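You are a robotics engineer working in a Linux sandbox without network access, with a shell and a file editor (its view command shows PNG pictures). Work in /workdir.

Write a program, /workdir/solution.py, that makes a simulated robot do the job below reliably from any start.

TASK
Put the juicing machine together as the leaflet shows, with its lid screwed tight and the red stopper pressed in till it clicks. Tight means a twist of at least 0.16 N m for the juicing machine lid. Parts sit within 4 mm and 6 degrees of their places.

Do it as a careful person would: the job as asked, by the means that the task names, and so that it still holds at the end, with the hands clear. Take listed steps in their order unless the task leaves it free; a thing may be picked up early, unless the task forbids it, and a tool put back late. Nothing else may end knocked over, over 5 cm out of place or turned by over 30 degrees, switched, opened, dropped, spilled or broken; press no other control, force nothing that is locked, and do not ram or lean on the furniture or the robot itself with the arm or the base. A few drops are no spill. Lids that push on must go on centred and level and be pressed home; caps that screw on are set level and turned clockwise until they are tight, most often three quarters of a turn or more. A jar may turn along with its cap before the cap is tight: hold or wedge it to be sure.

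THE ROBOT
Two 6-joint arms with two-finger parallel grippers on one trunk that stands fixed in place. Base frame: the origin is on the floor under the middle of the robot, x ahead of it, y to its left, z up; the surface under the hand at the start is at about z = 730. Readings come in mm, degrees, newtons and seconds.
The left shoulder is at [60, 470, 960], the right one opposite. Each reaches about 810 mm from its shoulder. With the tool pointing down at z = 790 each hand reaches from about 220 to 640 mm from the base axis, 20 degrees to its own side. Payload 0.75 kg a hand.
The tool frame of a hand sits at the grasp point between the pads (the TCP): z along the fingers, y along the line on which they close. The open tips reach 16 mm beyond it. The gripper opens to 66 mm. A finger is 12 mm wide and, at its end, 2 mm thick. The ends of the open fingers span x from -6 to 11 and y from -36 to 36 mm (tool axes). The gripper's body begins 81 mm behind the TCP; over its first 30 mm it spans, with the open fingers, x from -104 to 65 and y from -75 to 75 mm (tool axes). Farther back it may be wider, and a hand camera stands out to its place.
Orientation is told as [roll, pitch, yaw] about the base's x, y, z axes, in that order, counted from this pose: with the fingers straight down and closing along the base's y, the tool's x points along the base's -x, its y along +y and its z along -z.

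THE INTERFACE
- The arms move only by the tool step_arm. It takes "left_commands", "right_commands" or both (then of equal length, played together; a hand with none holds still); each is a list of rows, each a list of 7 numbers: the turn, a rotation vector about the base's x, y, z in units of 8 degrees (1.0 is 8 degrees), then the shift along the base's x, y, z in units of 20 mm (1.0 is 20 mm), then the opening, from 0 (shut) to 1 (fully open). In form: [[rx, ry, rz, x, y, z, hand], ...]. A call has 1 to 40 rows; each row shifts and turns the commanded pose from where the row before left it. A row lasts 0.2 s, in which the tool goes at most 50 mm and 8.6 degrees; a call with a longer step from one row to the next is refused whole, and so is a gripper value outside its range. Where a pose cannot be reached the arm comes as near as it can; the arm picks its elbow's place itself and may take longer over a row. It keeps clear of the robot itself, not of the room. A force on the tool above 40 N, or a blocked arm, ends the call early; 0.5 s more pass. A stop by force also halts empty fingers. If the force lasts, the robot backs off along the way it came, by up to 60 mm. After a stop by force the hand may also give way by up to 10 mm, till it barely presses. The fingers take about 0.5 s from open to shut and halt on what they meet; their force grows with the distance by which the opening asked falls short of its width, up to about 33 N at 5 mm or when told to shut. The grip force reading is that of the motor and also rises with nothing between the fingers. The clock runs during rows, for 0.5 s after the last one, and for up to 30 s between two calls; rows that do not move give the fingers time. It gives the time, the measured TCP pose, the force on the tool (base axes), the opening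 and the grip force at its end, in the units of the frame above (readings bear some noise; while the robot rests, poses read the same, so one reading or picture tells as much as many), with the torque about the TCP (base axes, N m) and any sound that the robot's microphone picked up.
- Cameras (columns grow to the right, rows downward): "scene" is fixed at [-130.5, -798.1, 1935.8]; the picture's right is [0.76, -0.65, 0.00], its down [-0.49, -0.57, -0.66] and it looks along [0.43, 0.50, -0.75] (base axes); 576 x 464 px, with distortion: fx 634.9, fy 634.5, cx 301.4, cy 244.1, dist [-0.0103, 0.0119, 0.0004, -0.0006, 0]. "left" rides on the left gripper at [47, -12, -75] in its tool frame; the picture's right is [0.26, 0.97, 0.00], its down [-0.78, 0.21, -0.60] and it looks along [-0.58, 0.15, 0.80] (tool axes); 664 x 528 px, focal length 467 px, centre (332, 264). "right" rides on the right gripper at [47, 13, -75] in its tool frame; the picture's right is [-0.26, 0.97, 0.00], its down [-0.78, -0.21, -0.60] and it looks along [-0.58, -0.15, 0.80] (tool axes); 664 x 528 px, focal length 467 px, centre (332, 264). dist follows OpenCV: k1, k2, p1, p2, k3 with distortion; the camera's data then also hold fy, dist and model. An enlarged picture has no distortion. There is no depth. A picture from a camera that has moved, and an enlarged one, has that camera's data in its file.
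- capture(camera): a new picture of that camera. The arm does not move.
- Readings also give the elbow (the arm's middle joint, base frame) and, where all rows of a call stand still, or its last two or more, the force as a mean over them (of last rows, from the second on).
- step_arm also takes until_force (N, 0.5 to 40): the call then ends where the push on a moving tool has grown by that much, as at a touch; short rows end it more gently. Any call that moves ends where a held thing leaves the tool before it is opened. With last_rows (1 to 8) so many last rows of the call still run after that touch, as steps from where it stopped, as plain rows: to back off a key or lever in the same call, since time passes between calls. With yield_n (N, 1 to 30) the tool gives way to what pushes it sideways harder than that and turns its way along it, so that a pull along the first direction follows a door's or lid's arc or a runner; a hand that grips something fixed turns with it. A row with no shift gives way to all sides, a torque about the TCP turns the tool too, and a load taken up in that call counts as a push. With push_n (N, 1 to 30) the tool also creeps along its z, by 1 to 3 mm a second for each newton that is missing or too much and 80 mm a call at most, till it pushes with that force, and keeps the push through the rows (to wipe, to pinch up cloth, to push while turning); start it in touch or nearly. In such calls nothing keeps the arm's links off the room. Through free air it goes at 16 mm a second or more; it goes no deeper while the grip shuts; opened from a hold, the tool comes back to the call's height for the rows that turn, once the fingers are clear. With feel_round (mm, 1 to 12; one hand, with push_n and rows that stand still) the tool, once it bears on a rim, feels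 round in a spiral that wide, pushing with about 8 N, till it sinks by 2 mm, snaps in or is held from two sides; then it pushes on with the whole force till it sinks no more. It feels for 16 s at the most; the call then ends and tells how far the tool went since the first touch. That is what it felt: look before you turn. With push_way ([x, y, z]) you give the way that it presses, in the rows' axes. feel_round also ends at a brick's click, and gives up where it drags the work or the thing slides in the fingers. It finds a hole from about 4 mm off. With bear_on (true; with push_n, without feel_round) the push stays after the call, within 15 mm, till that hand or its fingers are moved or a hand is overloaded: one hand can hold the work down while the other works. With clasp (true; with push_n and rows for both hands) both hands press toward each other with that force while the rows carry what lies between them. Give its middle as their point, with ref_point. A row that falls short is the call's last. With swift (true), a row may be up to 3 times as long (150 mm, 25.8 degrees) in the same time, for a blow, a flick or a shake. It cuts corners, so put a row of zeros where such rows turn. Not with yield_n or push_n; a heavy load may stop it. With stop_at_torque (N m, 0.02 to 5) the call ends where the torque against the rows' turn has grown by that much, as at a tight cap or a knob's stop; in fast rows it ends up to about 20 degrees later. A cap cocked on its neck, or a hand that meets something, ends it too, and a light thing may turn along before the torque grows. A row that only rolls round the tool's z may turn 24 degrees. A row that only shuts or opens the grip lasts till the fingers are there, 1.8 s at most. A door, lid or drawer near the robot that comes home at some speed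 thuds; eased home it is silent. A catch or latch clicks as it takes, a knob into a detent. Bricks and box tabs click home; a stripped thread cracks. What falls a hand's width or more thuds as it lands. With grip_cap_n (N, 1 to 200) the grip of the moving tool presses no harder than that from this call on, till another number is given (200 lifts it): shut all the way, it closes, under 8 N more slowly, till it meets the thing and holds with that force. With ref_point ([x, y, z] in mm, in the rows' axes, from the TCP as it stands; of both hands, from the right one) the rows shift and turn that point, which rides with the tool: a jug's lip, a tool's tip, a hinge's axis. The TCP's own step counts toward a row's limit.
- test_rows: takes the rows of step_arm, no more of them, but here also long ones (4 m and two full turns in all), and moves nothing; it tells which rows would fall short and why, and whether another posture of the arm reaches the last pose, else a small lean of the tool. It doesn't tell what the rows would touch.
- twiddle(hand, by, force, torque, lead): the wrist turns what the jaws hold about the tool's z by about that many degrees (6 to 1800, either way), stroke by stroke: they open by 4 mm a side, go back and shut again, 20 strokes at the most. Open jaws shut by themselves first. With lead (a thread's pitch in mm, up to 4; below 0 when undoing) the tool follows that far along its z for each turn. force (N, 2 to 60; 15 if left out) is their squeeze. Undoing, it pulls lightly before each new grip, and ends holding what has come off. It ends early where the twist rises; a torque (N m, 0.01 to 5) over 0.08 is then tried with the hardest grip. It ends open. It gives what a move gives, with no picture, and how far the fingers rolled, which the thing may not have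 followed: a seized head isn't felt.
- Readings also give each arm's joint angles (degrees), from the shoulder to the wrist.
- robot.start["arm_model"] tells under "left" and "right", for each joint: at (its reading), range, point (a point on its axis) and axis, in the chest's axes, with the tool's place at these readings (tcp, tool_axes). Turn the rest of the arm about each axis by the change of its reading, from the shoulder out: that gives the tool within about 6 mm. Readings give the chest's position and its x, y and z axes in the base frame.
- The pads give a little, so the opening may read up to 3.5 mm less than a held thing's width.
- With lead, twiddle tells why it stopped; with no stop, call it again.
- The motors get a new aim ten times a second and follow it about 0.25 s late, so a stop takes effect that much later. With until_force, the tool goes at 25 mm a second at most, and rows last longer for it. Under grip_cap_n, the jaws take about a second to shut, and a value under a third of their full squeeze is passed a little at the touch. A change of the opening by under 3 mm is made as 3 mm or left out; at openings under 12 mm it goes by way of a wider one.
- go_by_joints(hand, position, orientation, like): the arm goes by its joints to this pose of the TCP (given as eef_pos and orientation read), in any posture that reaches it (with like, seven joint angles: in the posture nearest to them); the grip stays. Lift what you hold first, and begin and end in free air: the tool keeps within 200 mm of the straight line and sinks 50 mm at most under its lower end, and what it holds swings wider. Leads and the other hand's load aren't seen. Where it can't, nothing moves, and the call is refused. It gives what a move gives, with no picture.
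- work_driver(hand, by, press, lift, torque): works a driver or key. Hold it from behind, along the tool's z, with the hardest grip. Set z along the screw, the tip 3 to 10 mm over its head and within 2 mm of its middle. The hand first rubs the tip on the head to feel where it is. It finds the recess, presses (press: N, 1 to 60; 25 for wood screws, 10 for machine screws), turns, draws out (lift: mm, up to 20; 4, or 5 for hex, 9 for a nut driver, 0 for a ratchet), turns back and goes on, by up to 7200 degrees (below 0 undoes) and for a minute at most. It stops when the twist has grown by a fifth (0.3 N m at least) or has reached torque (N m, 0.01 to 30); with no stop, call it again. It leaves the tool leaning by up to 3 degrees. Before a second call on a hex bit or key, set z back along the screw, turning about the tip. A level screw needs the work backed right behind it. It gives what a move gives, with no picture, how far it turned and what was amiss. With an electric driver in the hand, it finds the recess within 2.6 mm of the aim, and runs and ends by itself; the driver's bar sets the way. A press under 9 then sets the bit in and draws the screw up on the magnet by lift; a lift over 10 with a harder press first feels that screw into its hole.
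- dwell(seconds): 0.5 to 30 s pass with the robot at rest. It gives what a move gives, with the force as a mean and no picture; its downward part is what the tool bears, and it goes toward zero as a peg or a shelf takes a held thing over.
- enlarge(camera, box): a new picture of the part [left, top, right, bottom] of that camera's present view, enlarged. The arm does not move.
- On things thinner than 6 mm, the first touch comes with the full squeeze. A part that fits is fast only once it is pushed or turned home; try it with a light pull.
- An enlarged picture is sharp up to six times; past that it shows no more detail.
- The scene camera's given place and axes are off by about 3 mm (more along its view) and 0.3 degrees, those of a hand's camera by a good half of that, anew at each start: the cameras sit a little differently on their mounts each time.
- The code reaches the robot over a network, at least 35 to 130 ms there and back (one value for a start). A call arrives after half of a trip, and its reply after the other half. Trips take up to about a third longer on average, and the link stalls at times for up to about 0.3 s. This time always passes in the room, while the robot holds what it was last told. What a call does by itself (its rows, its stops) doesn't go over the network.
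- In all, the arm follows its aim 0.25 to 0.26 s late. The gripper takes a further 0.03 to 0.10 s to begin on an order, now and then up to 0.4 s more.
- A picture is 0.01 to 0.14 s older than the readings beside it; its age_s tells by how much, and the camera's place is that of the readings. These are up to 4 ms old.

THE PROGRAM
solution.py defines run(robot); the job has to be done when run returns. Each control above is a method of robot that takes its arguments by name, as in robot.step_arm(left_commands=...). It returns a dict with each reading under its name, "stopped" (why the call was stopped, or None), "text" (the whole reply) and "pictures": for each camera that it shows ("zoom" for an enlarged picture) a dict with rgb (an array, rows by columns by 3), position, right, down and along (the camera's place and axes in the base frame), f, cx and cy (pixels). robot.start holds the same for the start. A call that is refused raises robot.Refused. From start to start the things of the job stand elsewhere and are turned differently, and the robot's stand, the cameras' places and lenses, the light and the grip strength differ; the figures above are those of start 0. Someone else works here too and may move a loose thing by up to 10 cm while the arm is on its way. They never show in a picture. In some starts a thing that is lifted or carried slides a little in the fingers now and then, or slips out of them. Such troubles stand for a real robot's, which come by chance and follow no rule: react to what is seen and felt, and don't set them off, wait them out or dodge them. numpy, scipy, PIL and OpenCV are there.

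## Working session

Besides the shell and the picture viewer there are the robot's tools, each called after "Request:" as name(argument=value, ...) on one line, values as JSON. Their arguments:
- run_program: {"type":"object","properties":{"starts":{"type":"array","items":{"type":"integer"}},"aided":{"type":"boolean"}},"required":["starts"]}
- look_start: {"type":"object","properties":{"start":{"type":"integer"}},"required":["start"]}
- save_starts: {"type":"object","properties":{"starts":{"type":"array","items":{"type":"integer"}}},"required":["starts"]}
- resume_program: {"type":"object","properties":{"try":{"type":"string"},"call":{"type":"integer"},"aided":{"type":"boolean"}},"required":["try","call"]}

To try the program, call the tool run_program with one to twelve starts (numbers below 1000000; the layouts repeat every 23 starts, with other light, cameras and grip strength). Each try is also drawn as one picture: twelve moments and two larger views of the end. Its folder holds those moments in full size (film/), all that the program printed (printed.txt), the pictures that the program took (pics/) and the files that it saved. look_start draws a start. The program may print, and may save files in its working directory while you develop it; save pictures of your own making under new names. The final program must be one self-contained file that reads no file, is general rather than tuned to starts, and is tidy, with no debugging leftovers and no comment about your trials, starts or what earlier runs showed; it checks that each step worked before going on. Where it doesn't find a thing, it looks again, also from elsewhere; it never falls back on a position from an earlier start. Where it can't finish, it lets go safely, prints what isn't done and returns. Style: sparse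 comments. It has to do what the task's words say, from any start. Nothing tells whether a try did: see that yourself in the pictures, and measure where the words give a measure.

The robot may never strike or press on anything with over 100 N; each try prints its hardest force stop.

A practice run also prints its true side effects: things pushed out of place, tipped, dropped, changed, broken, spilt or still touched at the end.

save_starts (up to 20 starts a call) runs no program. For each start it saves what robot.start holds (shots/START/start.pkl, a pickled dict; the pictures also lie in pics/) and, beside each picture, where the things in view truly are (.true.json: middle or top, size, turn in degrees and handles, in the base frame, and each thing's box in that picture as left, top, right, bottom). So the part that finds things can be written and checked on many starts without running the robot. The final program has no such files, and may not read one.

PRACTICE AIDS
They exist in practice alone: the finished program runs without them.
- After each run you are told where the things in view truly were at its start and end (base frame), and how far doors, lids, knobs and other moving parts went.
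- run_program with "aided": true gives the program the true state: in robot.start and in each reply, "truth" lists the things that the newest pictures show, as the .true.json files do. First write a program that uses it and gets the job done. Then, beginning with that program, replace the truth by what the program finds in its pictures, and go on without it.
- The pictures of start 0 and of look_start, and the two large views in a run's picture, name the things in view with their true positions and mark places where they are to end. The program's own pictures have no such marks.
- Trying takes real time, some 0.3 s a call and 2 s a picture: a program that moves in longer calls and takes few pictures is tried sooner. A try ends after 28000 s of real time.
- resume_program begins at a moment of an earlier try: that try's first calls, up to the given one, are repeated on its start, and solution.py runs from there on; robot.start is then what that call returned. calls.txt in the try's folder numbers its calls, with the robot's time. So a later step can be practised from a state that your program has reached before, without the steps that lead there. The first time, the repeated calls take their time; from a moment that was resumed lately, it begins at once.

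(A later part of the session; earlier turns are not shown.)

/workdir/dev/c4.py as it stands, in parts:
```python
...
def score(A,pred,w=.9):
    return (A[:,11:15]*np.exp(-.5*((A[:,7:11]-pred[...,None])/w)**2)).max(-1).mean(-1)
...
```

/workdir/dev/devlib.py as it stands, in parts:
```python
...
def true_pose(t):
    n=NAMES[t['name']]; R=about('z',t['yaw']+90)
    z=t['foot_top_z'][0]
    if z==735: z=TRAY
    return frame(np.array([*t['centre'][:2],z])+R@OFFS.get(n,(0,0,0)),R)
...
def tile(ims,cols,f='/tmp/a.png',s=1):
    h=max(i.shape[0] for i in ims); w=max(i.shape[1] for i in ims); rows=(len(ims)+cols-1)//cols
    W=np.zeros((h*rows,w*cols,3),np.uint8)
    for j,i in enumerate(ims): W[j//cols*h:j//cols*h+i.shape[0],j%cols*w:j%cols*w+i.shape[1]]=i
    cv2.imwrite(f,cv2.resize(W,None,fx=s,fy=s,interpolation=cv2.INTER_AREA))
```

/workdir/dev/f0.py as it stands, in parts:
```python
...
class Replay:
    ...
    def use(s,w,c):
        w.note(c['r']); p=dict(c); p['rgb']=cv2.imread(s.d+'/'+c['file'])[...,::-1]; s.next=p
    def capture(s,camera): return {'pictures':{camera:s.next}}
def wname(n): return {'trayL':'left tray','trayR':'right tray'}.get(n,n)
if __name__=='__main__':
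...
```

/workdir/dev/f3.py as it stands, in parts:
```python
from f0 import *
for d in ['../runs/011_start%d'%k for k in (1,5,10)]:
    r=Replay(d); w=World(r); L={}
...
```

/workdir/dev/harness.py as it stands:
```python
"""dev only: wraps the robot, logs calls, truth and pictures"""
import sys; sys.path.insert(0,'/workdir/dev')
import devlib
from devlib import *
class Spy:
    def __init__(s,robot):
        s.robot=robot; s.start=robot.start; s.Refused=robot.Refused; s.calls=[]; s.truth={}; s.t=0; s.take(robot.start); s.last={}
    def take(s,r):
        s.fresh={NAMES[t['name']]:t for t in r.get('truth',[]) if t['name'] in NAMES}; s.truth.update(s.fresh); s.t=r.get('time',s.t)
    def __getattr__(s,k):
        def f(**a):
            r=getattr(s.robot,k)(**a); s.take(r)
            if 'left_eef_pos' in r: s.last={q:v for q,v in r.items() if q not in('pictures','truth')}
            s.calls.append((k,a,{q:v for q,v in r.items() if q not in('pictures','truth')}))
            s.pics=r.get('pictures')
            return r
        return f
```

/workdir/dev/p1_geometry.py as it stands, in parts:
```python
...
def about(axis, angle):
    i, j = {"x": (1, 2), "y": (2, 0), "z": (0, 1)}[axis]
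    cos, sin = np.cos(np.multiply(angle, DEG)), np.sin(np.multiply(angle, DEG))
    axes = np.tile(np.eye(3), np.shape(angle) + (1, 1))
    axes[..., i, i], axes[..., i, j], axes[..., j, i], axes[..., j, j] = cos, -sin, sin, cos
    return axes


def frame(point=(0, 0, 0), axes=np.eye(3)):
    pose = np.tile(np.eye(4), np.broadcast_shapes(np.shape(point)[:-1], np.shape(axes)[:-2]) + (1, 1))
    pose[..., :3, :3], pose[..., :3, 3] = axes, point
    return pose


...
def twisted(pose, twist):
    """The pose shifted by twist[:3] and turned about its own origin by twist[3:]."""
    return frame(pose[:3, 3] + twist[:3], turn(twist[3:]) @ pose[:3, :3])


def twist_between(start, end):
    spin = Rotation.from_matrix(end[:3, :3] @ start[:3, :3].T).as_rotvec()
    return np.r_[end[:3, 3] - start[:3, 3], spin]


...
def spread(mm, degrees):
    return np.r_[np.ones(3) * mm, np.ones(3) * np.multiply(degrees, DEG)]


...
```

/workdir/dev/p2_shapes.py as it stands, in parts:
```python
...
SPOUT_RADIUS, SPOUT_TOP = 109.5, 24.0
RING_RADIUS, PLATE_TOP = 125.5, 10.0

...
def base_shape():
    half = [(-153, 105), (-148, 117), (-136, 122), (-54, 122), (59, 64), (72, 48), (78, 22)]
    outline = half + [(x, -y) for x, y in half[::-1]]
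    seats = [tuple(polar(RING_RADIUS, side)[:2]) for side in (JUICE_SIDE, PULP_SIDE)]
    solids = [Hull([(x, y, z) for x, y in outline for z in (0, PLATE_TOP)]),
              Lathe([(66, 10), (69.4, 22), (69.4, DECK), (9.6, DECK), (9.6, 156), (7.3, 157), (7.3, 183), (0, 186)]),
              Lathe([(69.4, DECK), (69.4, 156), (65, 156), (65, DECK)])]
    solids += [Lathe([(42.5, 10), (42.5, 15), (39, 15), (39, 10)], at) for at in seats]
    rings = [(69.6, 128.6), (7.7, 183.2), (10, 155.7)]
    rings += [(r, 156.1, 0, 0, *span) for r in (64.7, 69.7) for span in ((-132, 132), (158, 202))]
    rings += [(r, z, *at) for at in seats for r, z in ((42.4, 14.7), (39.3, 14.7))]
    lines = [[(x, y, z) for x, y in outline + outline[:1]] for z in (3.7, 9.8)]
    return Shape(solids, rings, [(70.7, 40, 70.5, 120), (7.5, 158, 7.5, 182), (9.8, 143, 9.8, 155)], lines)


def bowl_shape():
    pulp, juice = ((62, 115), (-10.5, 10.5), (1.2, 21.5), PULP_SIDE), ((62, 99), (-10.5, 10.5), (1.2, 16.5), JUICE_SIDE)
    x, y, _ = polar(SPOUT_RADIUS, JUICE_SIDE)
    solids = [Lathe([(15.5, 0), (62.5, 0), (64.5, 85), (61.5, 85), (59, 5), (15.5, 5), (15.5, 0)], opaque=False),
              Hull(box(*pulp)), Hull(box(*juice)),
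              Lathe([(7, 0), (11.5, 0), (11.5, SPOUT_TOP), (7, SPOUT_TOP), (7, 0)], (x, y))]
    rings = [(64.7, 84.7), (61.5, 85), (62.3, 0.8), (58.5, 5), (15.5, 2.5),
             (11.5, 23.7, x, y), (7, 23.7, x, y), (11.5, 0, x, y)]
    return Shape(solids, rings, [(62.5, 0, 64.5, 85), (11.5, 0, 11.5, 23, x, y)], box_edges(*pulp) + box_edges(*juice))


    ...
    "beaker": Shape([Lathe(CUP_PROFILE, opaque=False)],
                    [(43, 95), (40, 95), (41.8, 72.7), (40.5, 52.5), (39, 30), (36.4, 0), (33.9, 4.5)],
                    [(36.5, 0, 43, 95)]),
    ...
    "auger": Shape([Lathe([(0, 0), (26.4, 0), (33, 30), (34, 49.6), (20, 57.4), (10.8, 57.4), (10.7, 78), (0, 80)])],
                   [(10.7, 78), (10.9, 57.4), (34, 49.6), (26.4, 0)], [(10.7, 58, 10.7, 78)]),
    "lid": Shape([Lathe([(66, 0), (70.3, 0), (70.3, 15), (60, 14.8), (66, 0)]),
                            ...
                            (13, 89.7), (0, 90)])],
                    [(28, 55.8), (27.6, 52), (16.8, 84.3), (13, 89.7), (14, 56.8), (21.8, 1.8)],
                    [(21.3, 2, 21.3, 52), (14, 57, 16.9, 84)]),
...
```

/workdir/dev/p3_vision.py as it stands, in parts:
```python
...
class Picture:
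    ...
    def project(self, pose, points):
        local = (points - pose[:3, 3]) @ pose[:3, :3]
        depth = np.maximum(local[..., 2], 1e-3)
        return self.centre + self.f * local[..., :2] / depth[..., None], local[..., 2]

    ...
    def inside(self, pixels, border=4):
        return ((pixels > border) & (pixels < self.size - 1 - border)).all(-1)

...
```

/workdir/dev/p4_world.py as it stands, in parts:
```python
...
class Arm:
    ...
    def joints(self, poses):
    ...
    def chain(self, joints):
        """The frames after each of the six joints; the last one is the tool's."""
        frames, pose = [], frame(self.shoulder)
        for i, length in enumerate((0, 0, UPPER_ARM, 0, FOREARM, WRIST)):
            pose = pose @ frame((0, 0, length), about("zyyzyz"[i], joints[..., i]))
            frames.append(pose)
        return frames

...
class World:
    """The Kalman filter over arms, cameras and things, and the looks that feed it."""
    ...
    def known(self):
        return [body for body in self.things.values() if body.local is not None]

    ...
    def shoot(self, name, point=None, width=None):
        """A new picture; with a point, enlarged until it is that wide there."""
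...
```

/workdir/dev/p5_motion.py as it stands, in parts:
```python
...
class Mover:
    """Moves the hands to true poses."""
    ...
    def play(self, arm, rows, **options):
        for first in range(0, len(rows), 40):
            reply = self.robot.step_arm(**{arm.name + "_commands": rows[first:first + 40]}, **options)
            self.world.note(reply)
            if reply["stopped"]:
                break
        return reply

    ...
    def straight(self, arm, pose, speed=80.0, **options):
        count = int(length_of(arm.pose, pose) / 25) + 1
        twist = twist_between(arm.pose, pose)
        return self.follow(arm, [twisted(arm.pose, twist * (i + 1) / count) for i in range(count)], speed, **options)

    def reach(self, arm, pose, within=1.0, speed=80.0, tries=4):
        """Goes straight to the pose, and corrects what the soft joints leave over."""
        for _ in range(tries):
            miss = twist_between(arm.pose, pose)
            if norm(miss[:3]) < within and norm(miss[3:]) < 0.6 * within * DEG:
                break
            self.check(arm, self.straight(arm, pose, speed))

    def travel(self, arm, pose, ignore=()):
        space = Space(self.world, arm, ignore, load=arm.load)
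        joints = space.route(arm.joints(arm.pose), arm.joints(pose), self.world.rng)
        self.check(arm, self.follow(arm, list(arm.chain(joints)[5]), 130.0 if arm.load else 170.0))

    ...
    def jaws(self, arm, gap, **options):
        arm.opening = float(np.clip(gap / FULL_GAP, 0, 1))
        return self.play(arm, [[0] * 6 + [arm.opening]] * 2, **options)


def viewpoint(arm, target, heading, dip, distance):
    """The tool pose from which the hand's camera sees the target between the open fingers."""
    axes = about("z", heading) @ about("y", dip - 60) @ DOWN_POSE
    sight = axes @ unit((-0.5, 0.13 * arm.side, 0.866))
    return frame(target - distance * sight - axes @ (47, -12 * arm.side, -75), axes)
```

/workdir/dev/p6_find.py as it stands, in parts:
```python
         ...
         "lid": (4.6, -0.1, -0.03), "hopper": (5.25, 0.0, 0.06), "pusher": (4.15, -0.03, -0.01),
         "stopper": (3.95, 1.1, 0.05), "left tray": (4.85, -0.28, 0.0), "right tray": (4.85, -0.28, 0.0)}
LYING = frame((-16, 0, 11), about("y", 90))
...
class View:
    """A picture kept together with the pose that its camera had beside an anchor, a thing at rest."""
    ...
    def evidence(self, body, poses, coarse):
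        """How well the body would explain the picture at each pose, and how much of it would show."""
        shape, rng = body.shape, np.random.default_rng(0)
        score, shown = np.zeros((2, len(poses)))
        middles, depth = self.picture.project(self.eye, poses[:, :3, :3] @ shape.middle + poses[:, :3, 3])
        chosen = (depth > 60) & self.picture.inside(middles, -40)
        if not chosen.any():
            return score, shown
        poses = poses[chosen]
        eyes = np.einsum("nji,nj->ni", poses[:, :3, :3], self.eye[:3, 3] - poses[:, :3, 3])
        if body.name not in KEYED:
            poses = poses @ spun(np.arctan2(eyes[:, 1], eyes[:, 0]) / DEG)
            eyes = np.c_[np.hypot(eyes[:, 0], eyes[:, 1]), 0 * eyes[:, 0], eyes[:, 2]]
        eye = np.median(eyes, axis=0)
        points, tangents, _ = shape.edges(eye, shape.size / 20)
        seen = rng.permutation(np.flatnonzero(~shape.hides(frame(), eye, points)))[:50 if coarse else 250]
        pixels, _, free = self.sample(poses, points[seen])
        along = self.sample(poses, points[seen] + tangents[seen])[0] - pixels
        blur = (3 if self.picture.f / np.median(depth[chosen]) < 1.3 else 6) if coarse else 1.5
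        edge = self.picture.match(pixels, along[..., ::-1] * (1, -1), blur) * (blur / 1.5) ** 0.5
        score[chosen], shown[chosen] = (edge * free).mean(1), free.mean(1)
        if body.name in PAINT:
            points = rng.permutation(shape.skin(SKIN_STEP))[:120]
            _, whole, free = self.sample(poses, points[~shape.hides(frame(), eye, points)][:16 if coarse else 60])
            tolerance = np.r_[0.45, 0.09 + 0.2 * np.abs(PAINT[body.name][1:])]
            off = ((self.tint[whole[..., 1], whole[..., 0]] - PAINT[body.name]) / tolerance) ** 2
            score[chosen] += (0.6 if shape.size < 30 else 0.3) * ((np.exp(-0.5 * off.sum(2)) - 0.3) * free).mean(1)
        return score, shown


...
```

```bash
cd /workdir/dev; python3 - <<'E'
import re
s=open('p2_shapes.py').read()
s=s.replace("half = [(-153, 105), (-148, 117), (-136, 122), (-54, 122), (59, 64), (72, 48), (78, 22)]","half = [(-153, 105), (-148, 117), (-136, 121.6), (-55, 121.6), (58.3, 62.8), (71, 47), (76.5, 22)]")
s=s.replace("""    rings += [(r, 156.1, 0, 0, *span) for r in (64.7, 69.7) for span in ((-132, 132), (158, 202))]
    rings += [(r, z, *at) for at in seats for r, z in ((42.4, 14.7), (39.3, 14.7))]""","""    rings += [(r, 156.1, 0, 0, *span) for r in (65.0, 69.5) for span in ((-132, 132), (158, 202))]
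    rings += [(r, z, *at) for at in seats for r, z in ((42.4, 14.7), (39.4, 14.3))]""")
s=s.replace("[(70.7, 40, 70.5, 120), (7.5, 158, 7.5, 182), (9.8, 143, 9.8, 155)]","[(71, 40, 70.8, 120), (7.6, 158, 7.6, 182), (10, 143, 10, 155)]")
s=s.replace("RING_RADIUS, PLATE_TOP = 125.5, 10.0","RING_RADIUS, PLATE_TOP = 125.8, 10.0")
s=s.replace("(58.5, 5), (15.5, 2.5),\n             (11.5, 23.7, x, y), (7, 23.7, x, y), (11.5, 0, x, y)]","(58.5, 5.3), (15.5, 2.7),\n             (11.6, 24.2, x, y), (7.2, 24.1, x, y), (11.2, -0.5, x, y)]")
s=s.replace("(41.8, 72.7), (40.5, 52.5), (39, 30)","(41.8, 72), (40.5, 51.8), (39, 29.8)")
s=s.replace("(34, 49.6), (26.4, 0)], [(10.7, 58, 10.7, 78)]","(34, 49.7), (27, 0.3)], [(10.9, 58, 10.9, 78)]")
s=s.replace("[(28, 55.8), (27.6, 52),","[(27.8, 56.2), (27.5, 51.5),")
open('p2_shapes.py','w').write(s)
E
cat > f4.py <<'E'
from f0 import *
ims=[]
for k in range(12):
    d='../runs/011_start%d'%k
    r=Replay(d); w=World(r); L={}
    for c in r.log: L.setdefault(c['tag'],[]).append(c)
    for n,t in r.truth.items():
        if n!='stopper': w.put(w.things[wname(n)],true_pose(t),spread(.5,(.1,.1,.5 if n in('base','bowl','trayL','trayR') else 0)))
    t=r.truth.get('stopper'); 
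    if not t: print(k,'no truth'); continue
    out=[]
    for c in [L['tile'][2],L['rC'][0],L['rA'][0],L['rB'][0]]:
        r.use(w,c); p=w.shoot(c['cam']); w.fit(p,w.known()); v=View(w,p,w.things['right tray'])
        u,z=p.project(v.eye,np.array(t['centre']))
        if p.inside(u):
            x,y=u.astype(int); out.append('%s %s %s'%(c['tag'],v.tint[y,x],v.free[x//8,y//8])); ims.append(cv2.getRectSubPix(p.rgb[...,::-1].copy(),(90,90),(float(x),float(y))))
        else: ims.append(np.zeros((90,90,3),np.uint8))
    print(k,t['centre'],*out)
tile(ims,12)
E
python3 f4.py
```

```text
0 [255.0, -331.0, 741.0] tile [4.34 1.04 0.03] True rB [4.33 1.1  0.04] True
1 [371.0, -379.0, 744.0] tile [ 4.28  1.07 -0.01] True rA [ 3.97  1.12 -0.04] True rB [ 4.23  1.09 -0.03] True
2 [293.0, -292.0, 741.0] tile [3.91 0.92 0.  ] False rB [ 4.29  1.09 -0.01] True
3 [269.0, -251.0, 741.0] tile [ 4.39  0.94 -0.05] True rB [4.16 1.05 0.  ] True
4 [512.0, -313.0, 746.0] tile [5.26 0.04 0.01] True rC [4.47 1.04 0.05] True rA [4.38 1.05 0.04] True rB [4.29 1.08 0.04] True
5 [302.0, -183.0, 741.0] tile [ 3.89  1.16 -0.02] True rC [4.2  1.07 0.  ] True rB [ 4.08  1.08 -0.02] True
6 [376.0, -449.0, 746.0] tile [3.91 1.11 0.02] True rA [4.29 1.05 0.06] True rB [ 4.26 -0.06 -0.03] False
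7 [423.0, -415.0, 746.0] tile [ 4.09  1.16 -0.03] True rA [ 4.36  1.08 -0.03] True rB [ 4.34  1.13 -0.03] False
8 [267.0, -266.0, 741.0] tile [4.34 1.03 0.04] True rB [4.51 1.07 0.01] True
9 [479.0, -347.0, 746.0] tile [4.74 0.14 0.02] True rC [4.11 1.17 0.  ] True rA [4.17 1.15 0.  ] True rB [4.13 1.16 0.  ] True
10 [276.0, -322.0, 741.0] tile [4.25 1.19 0.04] True rB [4.29 1.2  0.04] True
11 [260.0, -190.0, 741.0] tile [3.89 0.06 0.11] False rB [3.83 1.22 0.12] True
```

View /tmp/a.png

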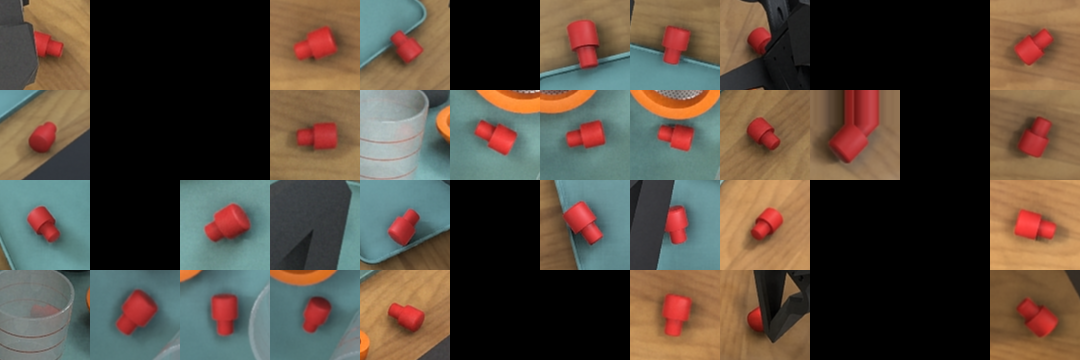

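```bash
cd /workdir/dev; python3 - <<'E'
s=open('p6_find.py').read()
s=s.replace('"stopper": (3.95, 1.1, 0.05)','"stopper": (4.15, 1.1, 0.03)')
s=s.replace("""            score[chosen] += (0.6 if shape.size < 30 else 0.3) * ((np.exp(-0.5 * off.sum(2)) - 0.3) * free).mean(1)""","""            weight = {"stopper": 1.5, "seal": 0.6}.get(body.name, 0.3)
            score[chosen] += weight * ((np.exp(-0.5 * off.sum(2)) - 0.3) * free).mean(1)""")
open('p6_find.py','w').write(s)
E
(python3 f2.py 0 2 > /tmp/o1.txt & python3 f2.py 1 2 > /tmp/o2.txt; wait); cat /tmp/o1.txt /tmp/o2.txt | sed 's/ | /|/g'
```

```text
_start0 base 32:0 e3/-2|left t 23:15 e12/0|right  35:24 e5/0|lid 39:0 e4|bowl 37:0 e5/-1|hopper 61:15 e3|auger 32:3 e3|pusher 36:6 e2|sieve 43:9 e2|cage 39:11 e1|strain 47:15 e2|cup 39:32 e3|beaker 32:10 e3|seal 54:5 e3|stoppe 32:1 e2/-2 2s 12s
start10 base 34:19 e7/0|left t 22:16 e8/0|right  23:0 e6/1|lid 41:12 e5|bowl 36:0 e5/0|hopper 54:22 e5|auger 45:5 e4|pusher 33:8 e4|sieve 49:6 e5|cage 35:10 e5|strain 47:16 e5|cup 49:34 e5|beaker 32:3 e5|seal 51:5 e4|stoppe 30:0 e5/2 2s 14s
_start2 base 43:0 e4/0|left t 33:22 e6/-0|right  38:25 e5/0|lid 35:0 e4|bowl 28:4 e2/0|hopper 57:3 e4|auger 40:7 e4|pusher 34:4 e4|sieve 50:9 e4|cage 42:9 e5|strain 45:12 e7|cup 53:30 e5|beaker 31:9 e5|seal 46:0 e5|stoppe 41:3 e4/2 3s 12s
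_start4 base 37:8 e9/-2|left t 30:19 e2/0|right  31:18 e9/0|lid 42:0 e3|bowl 36:0 e4/0|hopper 60:6 e5|auger 40:5 e4|pusher 41:15 e3|sieve 53:11 e8|cage 35:6 e9|strain 41:0 e9|cup 49:21 e8|beaker 30:0 e8|seal 44:0 e5|stoppe 11:-20 e5/-177 3s 13s
_start6 base 39:0 e9/-0|left t 21:16 e7/-0|right  37:0 e5/0|lid 43:15 e1|bowl 33:14 e1/-1|hopper 58:15 e1|auger 43:6 e0|pusher 42:5 e2|sieve 43:8 e1|cage 37:9 e0|strain 39:13 e0|cup 35:30 e1|beaker 34:0 e1|seal 51:0 e0|stoppe 50:37 e1/-4 3s 14s
_start8 base 32:0 e6/-0|left t 39:26 e11/0|right  26:17 e9/0|lid 49:0 e6|bowl 39:0 e6/0|hopper 64:15 e6|auger 43:5 e6|pusher 39:7 e7|sieve 43:10 e7|cage 39:12 e7|strain 39:0 e9|cup 37:29 e8|beaker 34:0 e7|seal 50:3 e8|stoppe 31:1 e7/2 2s 12s
_start1 base 37:0 e7/-0|left t 40:31 e13/0|right  30:23 e12/0|lid 40:0 e15|bowl 33:0 e15/-1|hopper 61:4 e16|auger 41:8 e14|pusher 39:10 e15|sieve 44:8 e9|cage 38:9 e8|strain 40:7 e6|cup 44:27 e8|beaker 32:1 e8|seal 39:0 e10|stoppe 51:3 e8/174 3s 12s
start11 base 40:12 e7/-1|left t 34:18 e12/-0|right  30:14 e9/-0|lid 40:0 e2|bowl 33:0 e3/-1|hopper 59:5 e3|auger 35:10 e2|pusher 29:9 e2|sieve 51:4 e4|cage 31:10 e5|strain 43:0 e6|cup 41:31 e4|beaker 24:4 e4|seal 47:0 e4|stoppe 13:11 e24/-78 2s 13s
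_start3 base 22:8 e22/-1|left t 26:19 e13/0|right  28:15 e17/1|lid 36:5 e1|bowl 31:3 e2/0|hopper 60:5 e2|auger 34:5 e1|pusher 32:5 e1|sieve 48:7 e2|cage 32:11 e0|strain 40:17 e0|cup 41:27 e2|beaker 28:2 e2|seal 38:-1 e1|stoppe 45:33 e1/1 3s 13s
_start5 base 36:0 e12/1|left t 38:30 e14/0|right  30:0 e13/0|lid 41:0 e3|bowl 37:0 e5/0|hopper 63:-1 e5|auger 45:11 e5|pusher 43:13 e5|sieve 52:12 e2|cage 44:12 e2|strain 45:13 e2|cup 54:33 e2|beaker 28:3 e2|seal 41:2 e1|stoppe 44:1 e4/0 3s 13s
_start7 base 37:9 e7/0|left t 28:13 e14/-0|right  42:0 e8/0|lid 41:0 e5|bowl 35:0 e4/0|hopper 61:0 e5|auger 41:9 e5|pusher 39:12 e4|sieve 46:10 e3|cage 41:9 e3|strain 43:14 e2|cup 37:30 e2|beaker 34:3 e3|seal 53:10 e2|stoppe 43:2 e2/0 3s 14s
_start9 base 36:10 e2/-0|left t 39:24 e7/0|right  26:0 e6/0|lid 45:15 e3|bowl 36:0 e4/0|hopper 62:16 e4|auger 39:12 e4|pusher 39:19 e3|sieve 51:8 e1|cage 42:10 e2|strain 44:0 e2|cup 45:29 e2|beaker 31:1 e3|seal 49:1 e3|stoppe 19:5 e3/2 2s 13s
```

```bash
cd /workdir; for d in runs/006_start11 runs/008_start17; do echo $d; head -c 2500 $d/printed.txt; done; head -20 runs/008_start17/calls.txt; cat dev/x0.py | head -50
```

```text
runs/006_start11
dict_keys(['stopped', 'text', 'time', 'left_eef_pos', 'left_orientation', 'left_force', 'left_ft_torque', 'left_finger_gap', 'left_grasp_force', 'left_joint angles', 'left_elbow', 'right_eef_pos', 'right_orientation', 'right_force', 'right_ft_torque', 'right_finger_gap', 'right_grasp_force', 'right_joint angles', 'right_elbow', 'chest position', 'chest axes', 'truth', 'pictures', 'arm_model'])
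[{'name': 'juicing machine base', 'centre': [508.0, 33.0, 823.0], 'size': [244.0, 231.0, 186.0], 'yaw': -90.0, 'tilt': 0, 'foot_top_z': [730.0, 916.0]}, {'name': 'pulp cup', 'centre': [435.0, -379.0, 782.0], 'size': [86.0, 86.0, 95.0], 'yaw': -100.0, 'tilt': 0, 'foot_top_z': [735.0, 830.0]}, {'name': 'juice beaker', 'centre': [520.0, -165.0, 782.0], 'size': [86.0, 86.0, 95.0], 'yaw': -90.0, 'tilt': 0, 'foot_top_z': [735.0, 830.0]}, {'name': 'froth sieve', 'centre': [435.0, -265.0, 750.0], 'size': [92.0, 92.0, 31.0], 'yaw': -90.0, 'tilt': 0, 'foot_top_z': [735.0, 766.0]}, {'name': 'juicing bowl', 'centre': [619.0, 430.0, 777.0], 'size': [149.0, 168.0, 85.0], 'yaw': -90.0, 'tilt': 0, 'foot_top_z': [735.0, 820.0]}, {'name': 'shaft seal', 'centre': [420.0, -155.0, 744.0], 'size': [38.0, 38.0, 19.0], 'yaw': -90.0, 'tilt': 0, 'foot_top_z': [735.0, 754.0]}, {'name': 'wiper cage', 'centre': [645.0, -190.0, 766.0], 'size': [116.0, 116.0, 62.0], 'yaw': -90.0, 'tilt': 0, 'foot_top_z': [735.0, 797.0]}, {'name': 'strainer basket', 'centre': [647.0, -380.0, 772.0], 'size': [119.0, 119.0, 74.0], 'yaw': -28.0, 'tilt': 0, 'foot_top_z': [735.0, 809.0]}, {'name': 'juicing auger', 'centre': [523.0, 275.0, 775.0], 'size': [76.0, 76.0, 80.0], 'yaw': -90.0, 'tilt': 0, 'foot_top_z': [735.0, 815.0]}, {'name': 'feed hopper', 'centre': [648.0, 275.0, 757.0], 'size': [110.0, 110.0, 44.0], 'yaw': -90.0, 'tilt': 0, 'foot_top_z': [735.0, 779.0]}, {'name': 'food pusher', 'centre': [257.0, 220.0, 775.0], 'size': [56.0, 56.0, 90.0], 'yaw': -54.0, 'tilt': 0, 'foot_top_z': [730.0, 820.0]}, {'name': 'juicing machine lid', 'centre': [453.0, 438.0, 775.0], 'size': [141.0, 141.0, 81.0], 'yaw': -90.0, 'tilt': 0, 'foot_top_z': [735.0, 816.0]}, {'name': 'spout stopper', 'centre': [260.0, -190.0, 741.0], 'size': [22.0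, 22.0, 32.0], 'yaw': -121.0, 'tilt': 90, 'foot_top_z': [730.0, 752.0]}, {'name': 'juicing machine fittings tray', 'centre': [545.0, -265.0, 734.0], 'size': [320.0, 350.0, 9.0], 'yaw': -90.0, 'tilt': 0, 'foot_top_z': [730.0, 739.0]}]
dict_keys(['stopped', 'text', 'taken', 'truth', 'pictures']) [{'runs/008_start17
15.1 26.0 [-3.7, -3.0, 0.7]
[530.9, -59.4, 913.0] [14.6, 12.2, 2.9] 15.1 [493.0, -60.0, 823.0] -93.0
[524.2, -62.0, 912.7] [15.9, 12.9, 2.7] 15.0 [488.0, -62.0, 823.0] -93.0
[516.9, -64.1, 912.6] [17.8, 13.8, 1.0] 15.0 [481.0, -65.0, 823.0] -92.0
[508.8, -66.1, 912.6] [17.1, 12.0, 1.3] 14.7 [474.0, -67.0, 823.0] -90.0
[500.2, -68.2, 912.7] [17.6, 11.9, 1.0] 14.6 [466.0, -70.0, 823.0] -89.0
[491.9, -70.0, 912.3] [15.4, 10.2, 1.3] 14.6 [458.0, -72.0, 823.0] -88.0
[485.0, -70.9, 912.3] [17.2, 11.4, 0.9] 14.3 [452.0, -74.0, 823.0] -87.0
[476.0, -72.9, 911.8] [17.1, 10.7, 0.5] 14.0 [444.0, -76.0, 823.0] -85.0
[467.1, -74.0, 911.6] [17.9, 9.7, -0.1] 13.9 [436.0, -77.0, 823.0] -84.0
[456.2, -72.9, 911.7] [16.8, 9.4, 0.5] 13.8 [425.0, -77.0, 823.0] -83.0
[445.4, -73.0, 911.6] [16.8, 9.7, -0.2] 13.8 [415.0, -77.0, 823.0] -82.0
[438.6, -73.7, 911.7] [17.6, 10.2, 0.2] 13.8 [409.0, -78.0, 823.0] -82.0
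1 2.8 s step_arm
2 3.6 s step_arm
3 3.7 s capture
4 4.8 s step_arm
5 5.6 s step_arm
6 5.7 s capture
7 7.1 s step_arm
8 8.0 s step_arm
9 8.1 s capture
10 10.1 s step_arm
11 10.2 s capture
12 11.6 s step_arm
13 13.0 s step_arm
14 14.4 s step_arm
15 15.8 s step_arm
16 17.3 s step_arm
17 18.7 s step_arm
18 20.1 s step_arm
19 21.5 s step_arm
20 22.9 s step_arm
"""throw-away helpers for exploration"""
import numpy as np, cv2, pickle, json, time
from scipy.spatial.transform import Rotation as Rot
np.set_printoptions(precision=2,suppress=True,linewidth=160)
R0=np.diag([-1.,1,-1])
SH={'left':np.array([60,470,960.]),'right':np.array([60,-470,960.])}
def Rz(a): return Rot.from_euler('z',a,degrees=True).as_matrix()
def Ry(a): return Rot.from_euler('y',a,degrees=True).as_matrix()
def Rx(a): return Rot.from_euler('x',a,degrees=True).as_matrix()
def ori(head,lean=0,roll=0): return Rz(head)@Ry(-lean)@Rz(roll)@R0
def pose(r,h):
    return np.array(r[h+'_eef_pos']), Rot.from_euler('xyz',r[h+'_orientation'],degrees=True).as_matrix()@R0
def project(c,X):
    d=np.asarray(X,float)-c['position']
    z=d@c['along']
    return np.stack([c['cx']+c['f']*(d@c['right'])/z,c['cy']+c['f']*(d@c['down'])/z],-1)
class Bot:
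    def __init__(s,robot):
        s.robot=robot; s.r=dict(robot.start); s.grip={'left':1.,'right':1.}; s.log=[]; s.n=0
        s.truth={t['name']:t for t in robot.start.get('truth',[])}
    def upd(s,r):
        for k,v in r.items(): s.r[k]=v
        for t in r.get('truth',[]): s.truth[t['name']]=t
        return r
    def pose(s,h): return pose(s.r,h)
    def step(s,h,d,rv=(0,0,0),grip=None,v=30,w=6,rest=0,**kw):
        if grip is not None: s.grip[h]=grip
        d=np.array(d,float);rv=np.array(rv,float)
        n=int(max(1,np.ceil(np.linalg.norm(rv)/w),np.ceil(np.linalg.norm(d)/v)))
        rows=[list(rv/8/n)+list(d/20/n)+[s.grip[h]]]*n+[[0]*6+[s.grip[h]]]*rest
        for i in range(0,len(rows),40):
            r=s.upd(s.robot.step_arm(**{h+'_commands':rows[i:i+40]},**kw))
            if r['stopped']: print('STOP',r['stopped']); break
        return r
    def go(s,h,p,R=None,it=1,**kw):
        for i in range(it):
            p0,R0_=s.pose(h)
            if R is None: R=R0_
            r=s.step(h,np.array(p)-p0,Rot.from_matrix(R@R0_.T).as_rotvec(degrees=True),**kw)
            if r['stopped']: break
        return r
    def err(s,h,p,R):
        p0,R0_=s.pose(h); return p0-np.array(p),Rot.from_matrix(R0_@R.T).as_rotvec(degrees=True)
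    def keep(s,tag,cam,pic):
        s.n+=1
        d={k:v for k,v in pic.items() if k!='rgb'}
        d.update(tag=tag,cam=cam,file='k%03d_%s.png'%(s.n,tag),r={k:v for k,v in s.r.items() if k not in('pictures','text','truth')},truth=dict(s.truth))
        cv2.imwrite(d['file'],pic['rgb'][...,::-1]); s.log.append(d)
        pickle.dump(s.log,open('log.pkl','wb'))
        return pic
```

```bash
cd /workdir; cat > solution.py <<'E'
import sys; sys.path.insert(0,'/workdir/dev')
from harness import *
def run(robot):
    spy=Spy(robot); w=World(spy); m=Mover(w); a=w.arms['right']; f=open('log.txt','w')
    def P(*k): print(*k,file=f,flush=True)
    T=frame((340,-30,980),about('z',50)@about('y',-10)@DOWN_POSE); m.travel(a,T)
    def err(): t=twist_between(T,a.read); return np.r_[t[:3],t[3:]/DEG]
    P('travel',err())
    for i in range(4): m.straight(a,T,rest=1); P('fix',err())
    for i in range(3): m.play(a,[[0]*6+[1]]*2); P('zero',err())
    for d in ((.5,0,0),(.5,0,0),(.5,0,0),(-.5,0,0),(-.5,0,0),(0,1,0),(0,1,0),(0,-1,0),(0,-1,0),(0,0,-1),(0,0,-1),(0,0,1),(0,0,1),(0,0,-10),(0,0,-10),(0,0,-10),(0,0,10),(0,0,10)):
        p=a.read; m.play(a,[[0,0,0,*(np.array(d)/20),1]]+[[0]*6+[1]]); t=twist_between(p,a.read); P(d,t[:3],t[3:]/DEG,a.force)
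    m.jaws(a,0)
    T=frame((250,-60,790),about('z',50)@about('y',-10)@DOWN_POSE); m.travel(a,T); m.reach(a,T); P('low',err(),a.force)
    for d in (-20,-10,-10,-5,-5,-5,-5,0,0,0,2,2,2,2,5,5,5):
        p=a.read; r=m.play(a,[[0,0,0,0,0,d/20,0]]+[[0]*6+[0]]*2); t=twist_between(p,a.read); P(d,t[:3],t[3:]/DEG,a.read[2,3],a.force,r['stopped'])
    P(r['text'])
E
```

```text
(no output)
```

Request:
run_program(starts=[0])

```text
start 0: the program crashed; ended at 0 s after 0 calls; force stops 0; side effects: none; picture: runs/012_start0/film.png
truly, at the start (base frame, mm): juicing machine base middle [484.0, -5.0, 823.0], turned -84.0 degrees; pulp cup middle [399.0, -449.0, 782.0], turned 63.0 degrees; juice beaker middle [476.0, -228.0, 782.0], turned -90.0 degrees; froth sieve middle [392.0, -329.0, 750.0], turned -90.0 degrees; juicing bowl middle [564.0, 390.0, 777.0], turned -87.0 degrees; shaft seal middle [484.0, -332.0, 744.0], turned -49.0 degrees; wiper cage middle [601.0, -253.0, 766.0], turned -90.0 degrees; strainer basket middle [602.0, -403.0, 772.0], turned -90.0 degrees; juicing auger middle [477.0, 229.0, 775.0], turned -87.0 degrees; feed hopper middle [602.0, 236.0, 757.0], turned -87.0 degrees; food pusher middle [359.0, 240.0, 780.0], turned 98.0 degrees; juicing machine lid middle [398.0, 388.0, 775.0], turned -87.0 degrees; spout stopper middle [255.0, -331.0, 741.0], turned -58.0 degrees; juicing machine fittings tray middle [502.0, -328.0, 734.0], turned -90.0 degrees
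truly, at the end (base frame, mm): juicing machine base middle [484.0, -5.0, 823.0], turned -84.0 degrees; pulp cup middle [399.0, -449.0, 782.0], turned 63.0 degrees; juice beaker middle [476.0, -228.0, 782.0], turned -90.0 degrees; froth sieve middle [392.0, -329.0, 750.0], turned -90.0 degrees; juicing bowl middle [564.0, 390.0, 777.0], turned -87.0 degrees; shaft seal middle [484.0, -332.0, 744.0], turned -49.0 degrees; wiper cage middle [601.0, -253.0, 766.0], turned -90.0 degrees; strainer basket middle [602.0, -403.0, 772.0], turned -90.0 degrees; juicing auger middle [477.0, 229.0, 775.0], turned -87.0 degrees; feed hopper middle [602.0, 236.0, 757.0], turned -87.0 degrees; food pusher middle [359.0, 240.0, 780.0], turned 98.0 degrees; juicing machine lid middle [398.0, 388.0, 775.0], turned -87.0 degrees; spout stopper middle [255.0, -331.0, 741.0], turned -58.0 degrees; juicing machine fittings tray middle [502.0, -328.0, 734.0], turned -90.0 degrees
Traceback (most recent call last):
  File "solution.py", line 6, in run
    T=frame((340,-30,980),about('z',50)@about('y',-10)@DOWN_POSE); m.travel(a,T)
                                                                   ~~~~~~~~^^^^^
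  File "/workdir/dev/p5_motion.py", line 131, in travel
    joints = space.route(arm.joints(arm.pose), arm.joints(pose), self.world.rng)
  File "/workdir/dev/p5_motion.py", line 83, in route
    raise Failure(f"no free way for the {arm.name} hand")
devlib.Failure: no free way for the right hand
```

```bash
cd /workdir; cat runs/012_start0/log.txt
```

```text
(no output)
```

```bash
cd /workdir; sed -i "s/^    T=frame((340,-30,980)/    m.travel(w.arms['left'],viewpoint(w.arms['left'],np.array([520,0,745.]),-45,42,520))\n    T=frame((340,-30,980)/" solution.py
```

```text
(no output)
```

Request:
run_program(starts=[0], aided=true)

```text
start 0: the program ran to its end; ended at 55 s after 50 calls; force stops 0; side effects: none; picture: runs/013_start0/film.png
truly, at the start (base frame, mm): juicing machine base middle [484.0, -5.0, 823.0], turned -84.0 degrees; pulp cup middle [399.0, -449.0, 782.0], turned 63.0 degrees; juice beaker middle [476.0, -228.0, 782.0], turned -90.0 degrees; froth sieve middle [392.0, -329.0, 750.0], turned -90.0 degrees; juicing bowl middle [564.0, 390.0, 777.0], turned -87.0 degrees; shaft seal middle [484.0, -332.0, 744.0], turned -49.0 degrees; wiper cage middle [601.0, -253.0, 766.0], turned -90.0 degrees; strainer basket middle [602.0, -403.0, 772.0], turned -90.0 degrees; juicing auger middle [477.0, 229.0, 775.0], turned -87.0 degrees; feed hopper middle [602.0, 236.0, 757.0], turned -87.0 degrees; food pusher middle [359.0, 240.0, 780.0], turned 98.0 degrees; juicing machine lid middle [398.0, 388.0, 775.0], turned -87.0 degrees; spout stopper middle [255.0, -331.0, 741.0], turned -58.0 degrees; juicing machine fittings tray middle [502.0, -328.0, 734.0], turned -90.0 degrees
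truly, at the end (base frame, mm): juicing machine base middle [484.0, -5.0, 823.0], turned -84.0 degrees; pulp cup middle [399.0, -449.0, 782.0], turned 63.0 degrees; juice beaker middle [476.0, -228.0, 782.0], turned -90.0 degrees; froth sieve middle [392.0, -329.0, 750.0], turned -90.0 degrees; juicing bowl middle [564.0, 390.0, 777.0], turned -87.0 degrees; shaft seal middle [484.0, -332.0, 744.0], turned -49.0 degrees; wiper cage middle [601.0, -253.0, 766.0], turned -90.0 degrees; strainer basket middle [602.0, -403.0, 772.0], turned -90.0 degrees; juicing auger middle [477.0, 229.0, 775.0], turned -87.0 degrees; feed hopper middle [602.0, 236.0, 757.0], turned -87.0 degrees; food pusher middle [359.0, 240.0, 780.0], turned 98.0 degrees; juicing machine lid middle [398.0, 388.0, 775.0], turned -87.0 degrees; spout stopper middle [255.0, -331.0, 741.0], turned -58.0 degrees; juicing machine fittings tray middle [502.0, -328.0, 734.0], turned -90.0 degrees; juicing machine parts tray middle [494.0, 320.0, 734.0], turned -87.0 degrees
```

```bash
cd /workdir; cat runs/013_start0/log.txt
```

```text
travel [ 0.5  -2.7  -2.9  -0.21  0.69  0.17]
fix [ 0.2  -0.3  -2.1   0.04  0.35  0.15]
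fix [-0.1   1.5   1.9   0.03 -0.28 -0.24]
fix [-0.3   1.9   0.1   0.1  -0.34  0.06]
fix [-0.9   0.   -2.9  -0.23  0.19  0.1 ]
zero [-0.9  -0.1  -3.   -0.23  0.19  0.1 ]
zero [-0.9  -0.1  -3.   -0.23  0.19  0.1 ]
zero [-0.9  -0.2  -3.   -0.23  0.19  0.1 ]
(0.5, 0, 0) [0. 0. 0.] [0. 0. 0.] [0.8 2.  0.7]
(0.5, 0, 0) [ 0.1 -0.1  0. ] [0. 0. 0.] [-0.2 -0.2  0. ]
(0.5, 0, 0) [ 0.8 -0.7 -0.3] [0. 0. 0.] [0.9 1.8 0.6]
(-0.5, 0, 0) [ 0.  -0.1  0. ] [0. 0. 0.] [0.4 2.1 0.2]
(-0.5, 0, 0) [0.  0.  0.1] [ 0.08 -0.06  0.  ] [-1.   1.1 -0.4]
(0, 1, 0) [0.  0.1 0.1] [0. 0. 0.] [-0.9 -2.3 -0.7]
(0, 1, 0) [0.6 1.2 2.3] [ 0.29 -0.12 -0.08] [-2.2 -4.  -1.8]
(0, -1, 0) [0. 0. 0.] [0. 0. 0.] [0.5 1.3 0.8]
(0, -1, 0) [-0.3 -0.6 -1.1] [-0.22  0.05 -0.02] [0.4 1.8 0.1]
(0, 0, -1) [ 0.   0.1 -0.4] [ 0.  -0.   0.1] [1.7 2.  0.4]
(0, 0, -1) [ 0.1 -0.2 -0.9] [0.06 0.08 0.02] [1.9 2.3 0.3]
(0, 0, 1) [-0.1  0.  -0.1] [0. 0. 0.] [ 0.4  1.9 -0.2]
(0, 0, 1) [ 0.  -0.1  0. ] [0. 0. 0.] [ 0.5  0.8 -0.4]
(0, 0, -10) [-0.3  0.2 -6.9] [ 0.15 -0.13  0.  ] [1.8 1.8 0.8]
(0, 0, -10) [-0.4 -0.6 -8.7] [ 0.08 -0.06  0.1 ] [1.  1.5 0.7]
(0, 0, -10) [-0.1  0.1 -7. ] [ 0.29 -0.12  0.02] [-0.2 -0.2  1.7]
(0, 0, 10) [-1.3 -2.3  1.4] [-0.74  0.36 -0.04] [-1.  -2.1 -2.6]
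(0, 0, 10) [0.5 0.4 8.9] [-0.23  0.19 -0.1 ] [-1.  -1.7 -2.7]
low [ 0.4  -0.4   0.1  -0.13 -0.15 -0.03] [-1.3 -3.4  0.1]
-20 [  0.1   0.3 -20.1] [-0.29  0.12 -0.12] 770.0 [-1.1 -2.3  1.5] None
-10 [ 0.7  2.2 -2.1] [ 0.6  -0.37  0.92] 767.9 [-2.1 -8.6 12.7] None
-10 [0.1 0.1 0. ] [0. 0. 0.] 767.9 [-1.8 -8.6 13.1] None
-5 [ 0.4  0.7 -0.2] [ 0.08 -0.06  0.2 ] 767.7 [-2.6 -8.8 13.4] None
-5 [0. 0. 0.] [0. 0. 0.] 767.7 [-2.3 -7.7 14.2] None
-5 [0.  0.1 0. ] [ 0.  -0.   0.1] 767.7 [-1.9 -7.7 14.2] None
-5 [0.1 0.1 0. ] [ 0.08 -0.06  0.  ] 767.7 [-3.1 -8.5 14.6] None
0 [0. 0. 0.] [-0.06 -0.08 -0.02] 767.7 [-1.9 -7.7 14.9] None
0 [0.  0.1 0. ] [0. 0. 0.] 767.7 [-1.7 -8.  14.6] None
0 [0.1 0.1 0. ] [0. 0. 0.] 767.7 [-1.8 -8.4 14.4] None
2 [0.  0.1 0. ] [-0.  -0.   0.1] 767.7 [-3.  -8.3 13.5] None
2 [0.  0.  0.2] [0. 0. 0.] 767.9 [-3.  -8.1 11.6] None
2 [-0.1 -0.4  0.1] [-0.16  0.13 -0.2 ] 768.0 [-1.8 -5.8  9.3] None
2 [-0.2 -0.5  0. ] [-0.16  0.13 -0.3 ] 768.0 [-1.6 -2.8  6.7] None
5 [-0.9 -1.7  0.1] [-0.38  0.32 -0.9 ] 768.1 [1.3 1.3 2.3] None
5 [-0.4 -1.3  0.7] [-0.43  0.11 -0.03] 768.8 [-0.1  2.1 -1.6] None
5 [-0.4 -1.4  2.9] [-0.43  0.11  0.17] 771.7 [ 1.   2.3 -2.6] None
time: 54.6
left_eef_pos: [256.8, 184.8, 1036.2]
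left_orientation: [-1.0, -17.4, -44.9]
left_force: [0.5, 0.1, 0.1]
left_mean force: [0.16, -0.41, 0.13]
left_ft_torque: [-0.01, 0.01, 0.01]
left_finger_gap: 66.0
left_grasp_force: 0.1
left_joint angles: [56.9, -13.1, 0.0, 110.6, -2.8, 65.4, 12.5]
left_elbow: [54.1, 478.0, 1266.1]
right_eef_pos: [249.9, -61.9, 771.7]
right_orientation: [-0.7, -8.9, 50.0]
right_force: [1.0, 2.3, -2.6]
right_mean force: [0.58, 1.35, -2.33]
right_ft_torque: [0.07, -0.08, 0.01]
right_finger_gap: 0.0
right_grasp_force: 25.8
right_joint angles: [66.4, 32.1, 0.0, 103.2, -5.3, 36.4, 20.5]
right_elbow: [143.9, -278.0, 1182.0]
right joints allow a turn about the tool's z of: [150.0, -190.0]
chest position: [-0.1, 0.0, 959.9]
chest axes: [[1.0, 0.0, 0.0], [0.0, 1.0, 0.0], [0.0, 0.0, 1.0]]
```

```bash
cd /workdir; cat > solution.py <<'E'
import sys; sys.path.insert(0,'/workdir/dev')
from harness import *
def run(robot):
    spy=Spy(robot); w=World(spy); m=Mover(w); a=w.arms['right']; f=open('log.txt','w'); D=[]
    def P(*k): print(*k,file=f,flush=True)
    cmd={n:x.read.copy() for n,x in w.arms.items()}
    play=m.play
    def play2(arm,rows,**o):
        for r in rows: cmd[arm.name]=twisted(cmd[arm.name],np.r_[np.array(r[3:6])*20,np.array(r[:3])*8*DEG])
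        r=play(arm,rows,**o); return r
    m.play=play2
    def go(arm,pose,rest=1):
        s=twist_between(cmd[arm.name],pose); return m.play(arm,[[*(s[3:]/DEG/8),*(s[:3]/20),arm.opening]]+[[0]*6+[arm.opening]]*rest)
    for k,(a,T) in enumerate(((w.arms['left'],frame((340,60,1000),about('z',-50)@about('y',-10)@DOWN_POSE)),(w.arms['right'],frame((340,-10,940),about('z',50)@about('y',-10)@DOWN_POSE)),(w.arms['right'],frame((300,-300,830),about('z',20)@DOWN_POSE)))):
        m.travel(a,T); q0=a.joints(cmd[a.name]); A=np.array([1,1.3,1.6,2.5,2.5,2.5])
        for u in np.r_[np.arange(0,1.01,.125),np.arange(.875,-1.01,-.125),np.arange(-.875,1.01,.125)]:
            r=go(a,a.chain(q0+A*u)[5]); D.append((k,a.joints(cmd[a.name])-q0,a.joints(a.read)-q0,r[a.name+'_joint angles'],a.force))
        if k==0: m.travel(a,viewpoint(a,np.array([520,0,745.]),-45,42,520))
    pickle.dump(D,open('d.pkl','wb'))
    m.jaws(a,0)
    T=frame((250,-60,790),about('z',50)@about('y',-10)@DOWN_POSE); m.travel(a,T)
    for n,d,o in ((4,-5,{}),(8,-4,{}),(2,0,{}),(4,5,{}),(4,5,{}),(4,-5,{}),(10,0,dict(push_n=25)),(2,0,{}),(2,5,{}),(2,5,{})):
        r=m.play(a,[[0,0,0,0,0,d/20,0]]*n,**o); P(n,d,o,a.read[:3,3],cmd['right'][:3,3],a.force,r['stopped'],r['time'],[l for l in r['text'].split('\n') if not l.startswith(('left','right','chest','time'))])
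E
```

```text
(no output)
```

Request:
run_program(starts=[0,5], aided=true)

```text
start 0: the program ran to its end; ended at 149 s after 139 calls; force stops 0; side effects: none; picture: runs/014_start0/film.png
truly, at the start (base frame, mm): juicing machine base middle [484.0, -5.0, 823.0], turned -84.0 degrees; pulp cup middle [399.0, -449.0, 782.0], turned 63.0 degrees; juice beaker middle [476.0, -228.0, 782.0], turned -90.0 degrees; froth sieve middle [392.0, -329.0, 750.0], turned -90.0 degrees; juicing bowl middle [564.0, 390.0, 777.0], turned -87.0 degrees; shaft seal middle [484.0, -332.0, 744.0], turned -49.0 degrees; wiper cage middle [601.0, -253.0, 766.0], turned -90.0 degrees; strainer basket middle [602.0, -403.0, 772.0], turned -90.0 degrees; juicing auger middle [477.0, 229.0, 775.0], turned -87.0 degrees; feed hopper middle [602.0, 236.0, 757.0], turned -87.0 degrees; food pusher middle [359.0, 240.0, 780.0], turned 98.0 degrees; juicing machine lid middle [398.0, 388.0, 775.0], turned -87.0 degrees; spout stopper middle [255.0, -331.0, 741.0], turned -58.0 degrees; juicing machine fittings tray middle [502.0, -328.0, 734.0], turned -90.0 degrees
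truly, at the end (base frame, mm): juicing machine base middle [425.0, 5.0, 823.0], turned -84.0 degrees; pulp cup middle [399.0, -449.0, 782.0], turned 63.0 degrees; juice beaker middle [476.0, -228.0, 782.0], turned -90.0 degrees; froth sieve middle [392.0, -329.0, 750.0], turned -90.0 degrees; juicing bowl middle [564.0, 390.0, 777.0], turned -87.0 degrees; shaft seal middle [484.0, -332.0, 744.0], turned -49.0 degrees; wiper cage middle [601.0, -253.0, 766.0], turned -90.0 degrees; strainer basket middle [602.0, -403.0, 772.0], turned -90.0 degrees; juicing auger middle [477.0, 229.0, 775.0], turned -87.0 degrees; feed hopper middle [602.0, 236.0, 757.0], turned -87.0 degrees; food pusher middle [359.0, 240.0, 780.0], turned 98.0 degrees; juicing machine lid middle [398.0, 388.0, 775.0], turned -87.0 degrees; spout stopper middle [255.0, -331.0, 741.0], turned -58.0 degrees; juicing machine fittings tray middle [502.0, -328.0, 734.0], turned -90.0 degrees; juicing machine parts tray middle [494.0, 320.0, 734.0], turned -87.0 degrees

start 5: the program ran to its end; ended at 156 s after 139 calls; force stops 1, the hardest at 41 N; side effects: none; picture: runs/014_start5/film.png
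truly, at the start (base frame, mm): juicing machine base middle [503.0, 58.0, 823.0], turned -90.0 degrees; pulp cup middle [520.0, -365.0, 782.0], turned -90.0 degrees; juice beaker middle [520.0, -165.0, 782.0], turned -90.0 degrees; froth sieve middle [401.0, -317.0, 750.0], turned -71.0 degrees; juicing bowl middle [618.0, 463.0, 777.0], turned -96.0 degrees; shaft seal middle [544.0, -287.0, 744.0], turned -76.0 degrees; wiper cage middle [645.0, -190.0, 766.0], turned -90.0 degrees; strainer basket middle [645.0, -340.0, 772.0], turned -90.0 degrees; juicing auger middle [506.0, 318.0, 775.0], turned -96.0 degrees; feed hopper middle [631.0, 305.0, 757.0], turned -96.0 degrees; food pusher middle [406.0, 349.0, 780.0], turned -96.0 degrees; juicing machine lid middle [454.0, 488.0, 775.0], turned -96.0 degrees; spout stopper middle [302.0, -183.0, 741.0], turned 169.0 degrees; juicing machine fittings tray middle [545.0, -265.0, 734.0], turned -90.0 degrees; juicing machine parts tray middle [538.0, 405.0, 734.0], turned -96.0 degrees
truly, at the end (base frame, mm): juicing machine base middle [503.0, 58.0, 823.0], turned -90.0 degrees; pulp cup middle [520.0, -365.0, 782.0], turned -90.0 degrees; juice beaker middle [520.0, -165.0, 782.0], turned -90.0 degrees; froth sieve middle [401.0, -317.0, 750.0], turned -71.0 degrees; juicing bowl middle [618.0, 463.0, 777.0], turned -96.0 degrees; shaft seal middle [544.0, -287.0, 744.0], turned -76.0 degrees; wiper cage middle [645.0, -190.0, 766.0], turned -90.0 degrees; strainer basket middle [645.0, -340.0, 772.0], turned -90.0 degrees; juicing auger middle [506.0, 318.0, 775.0], turned -96.0 degrees; feed hopper middle [631.0, 305.0, 757.0], turned -96.0 degrees; food pusher middle [406.0, 349.0, 780.0], turned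 -96.0 degrees; juicing machine lid middle [454.0, 488.0, 775.0], turned -96.0 degrees; juicing machine fittings tray middle [545.0, -265.0, 734.0], turned -90.0 degrees
```

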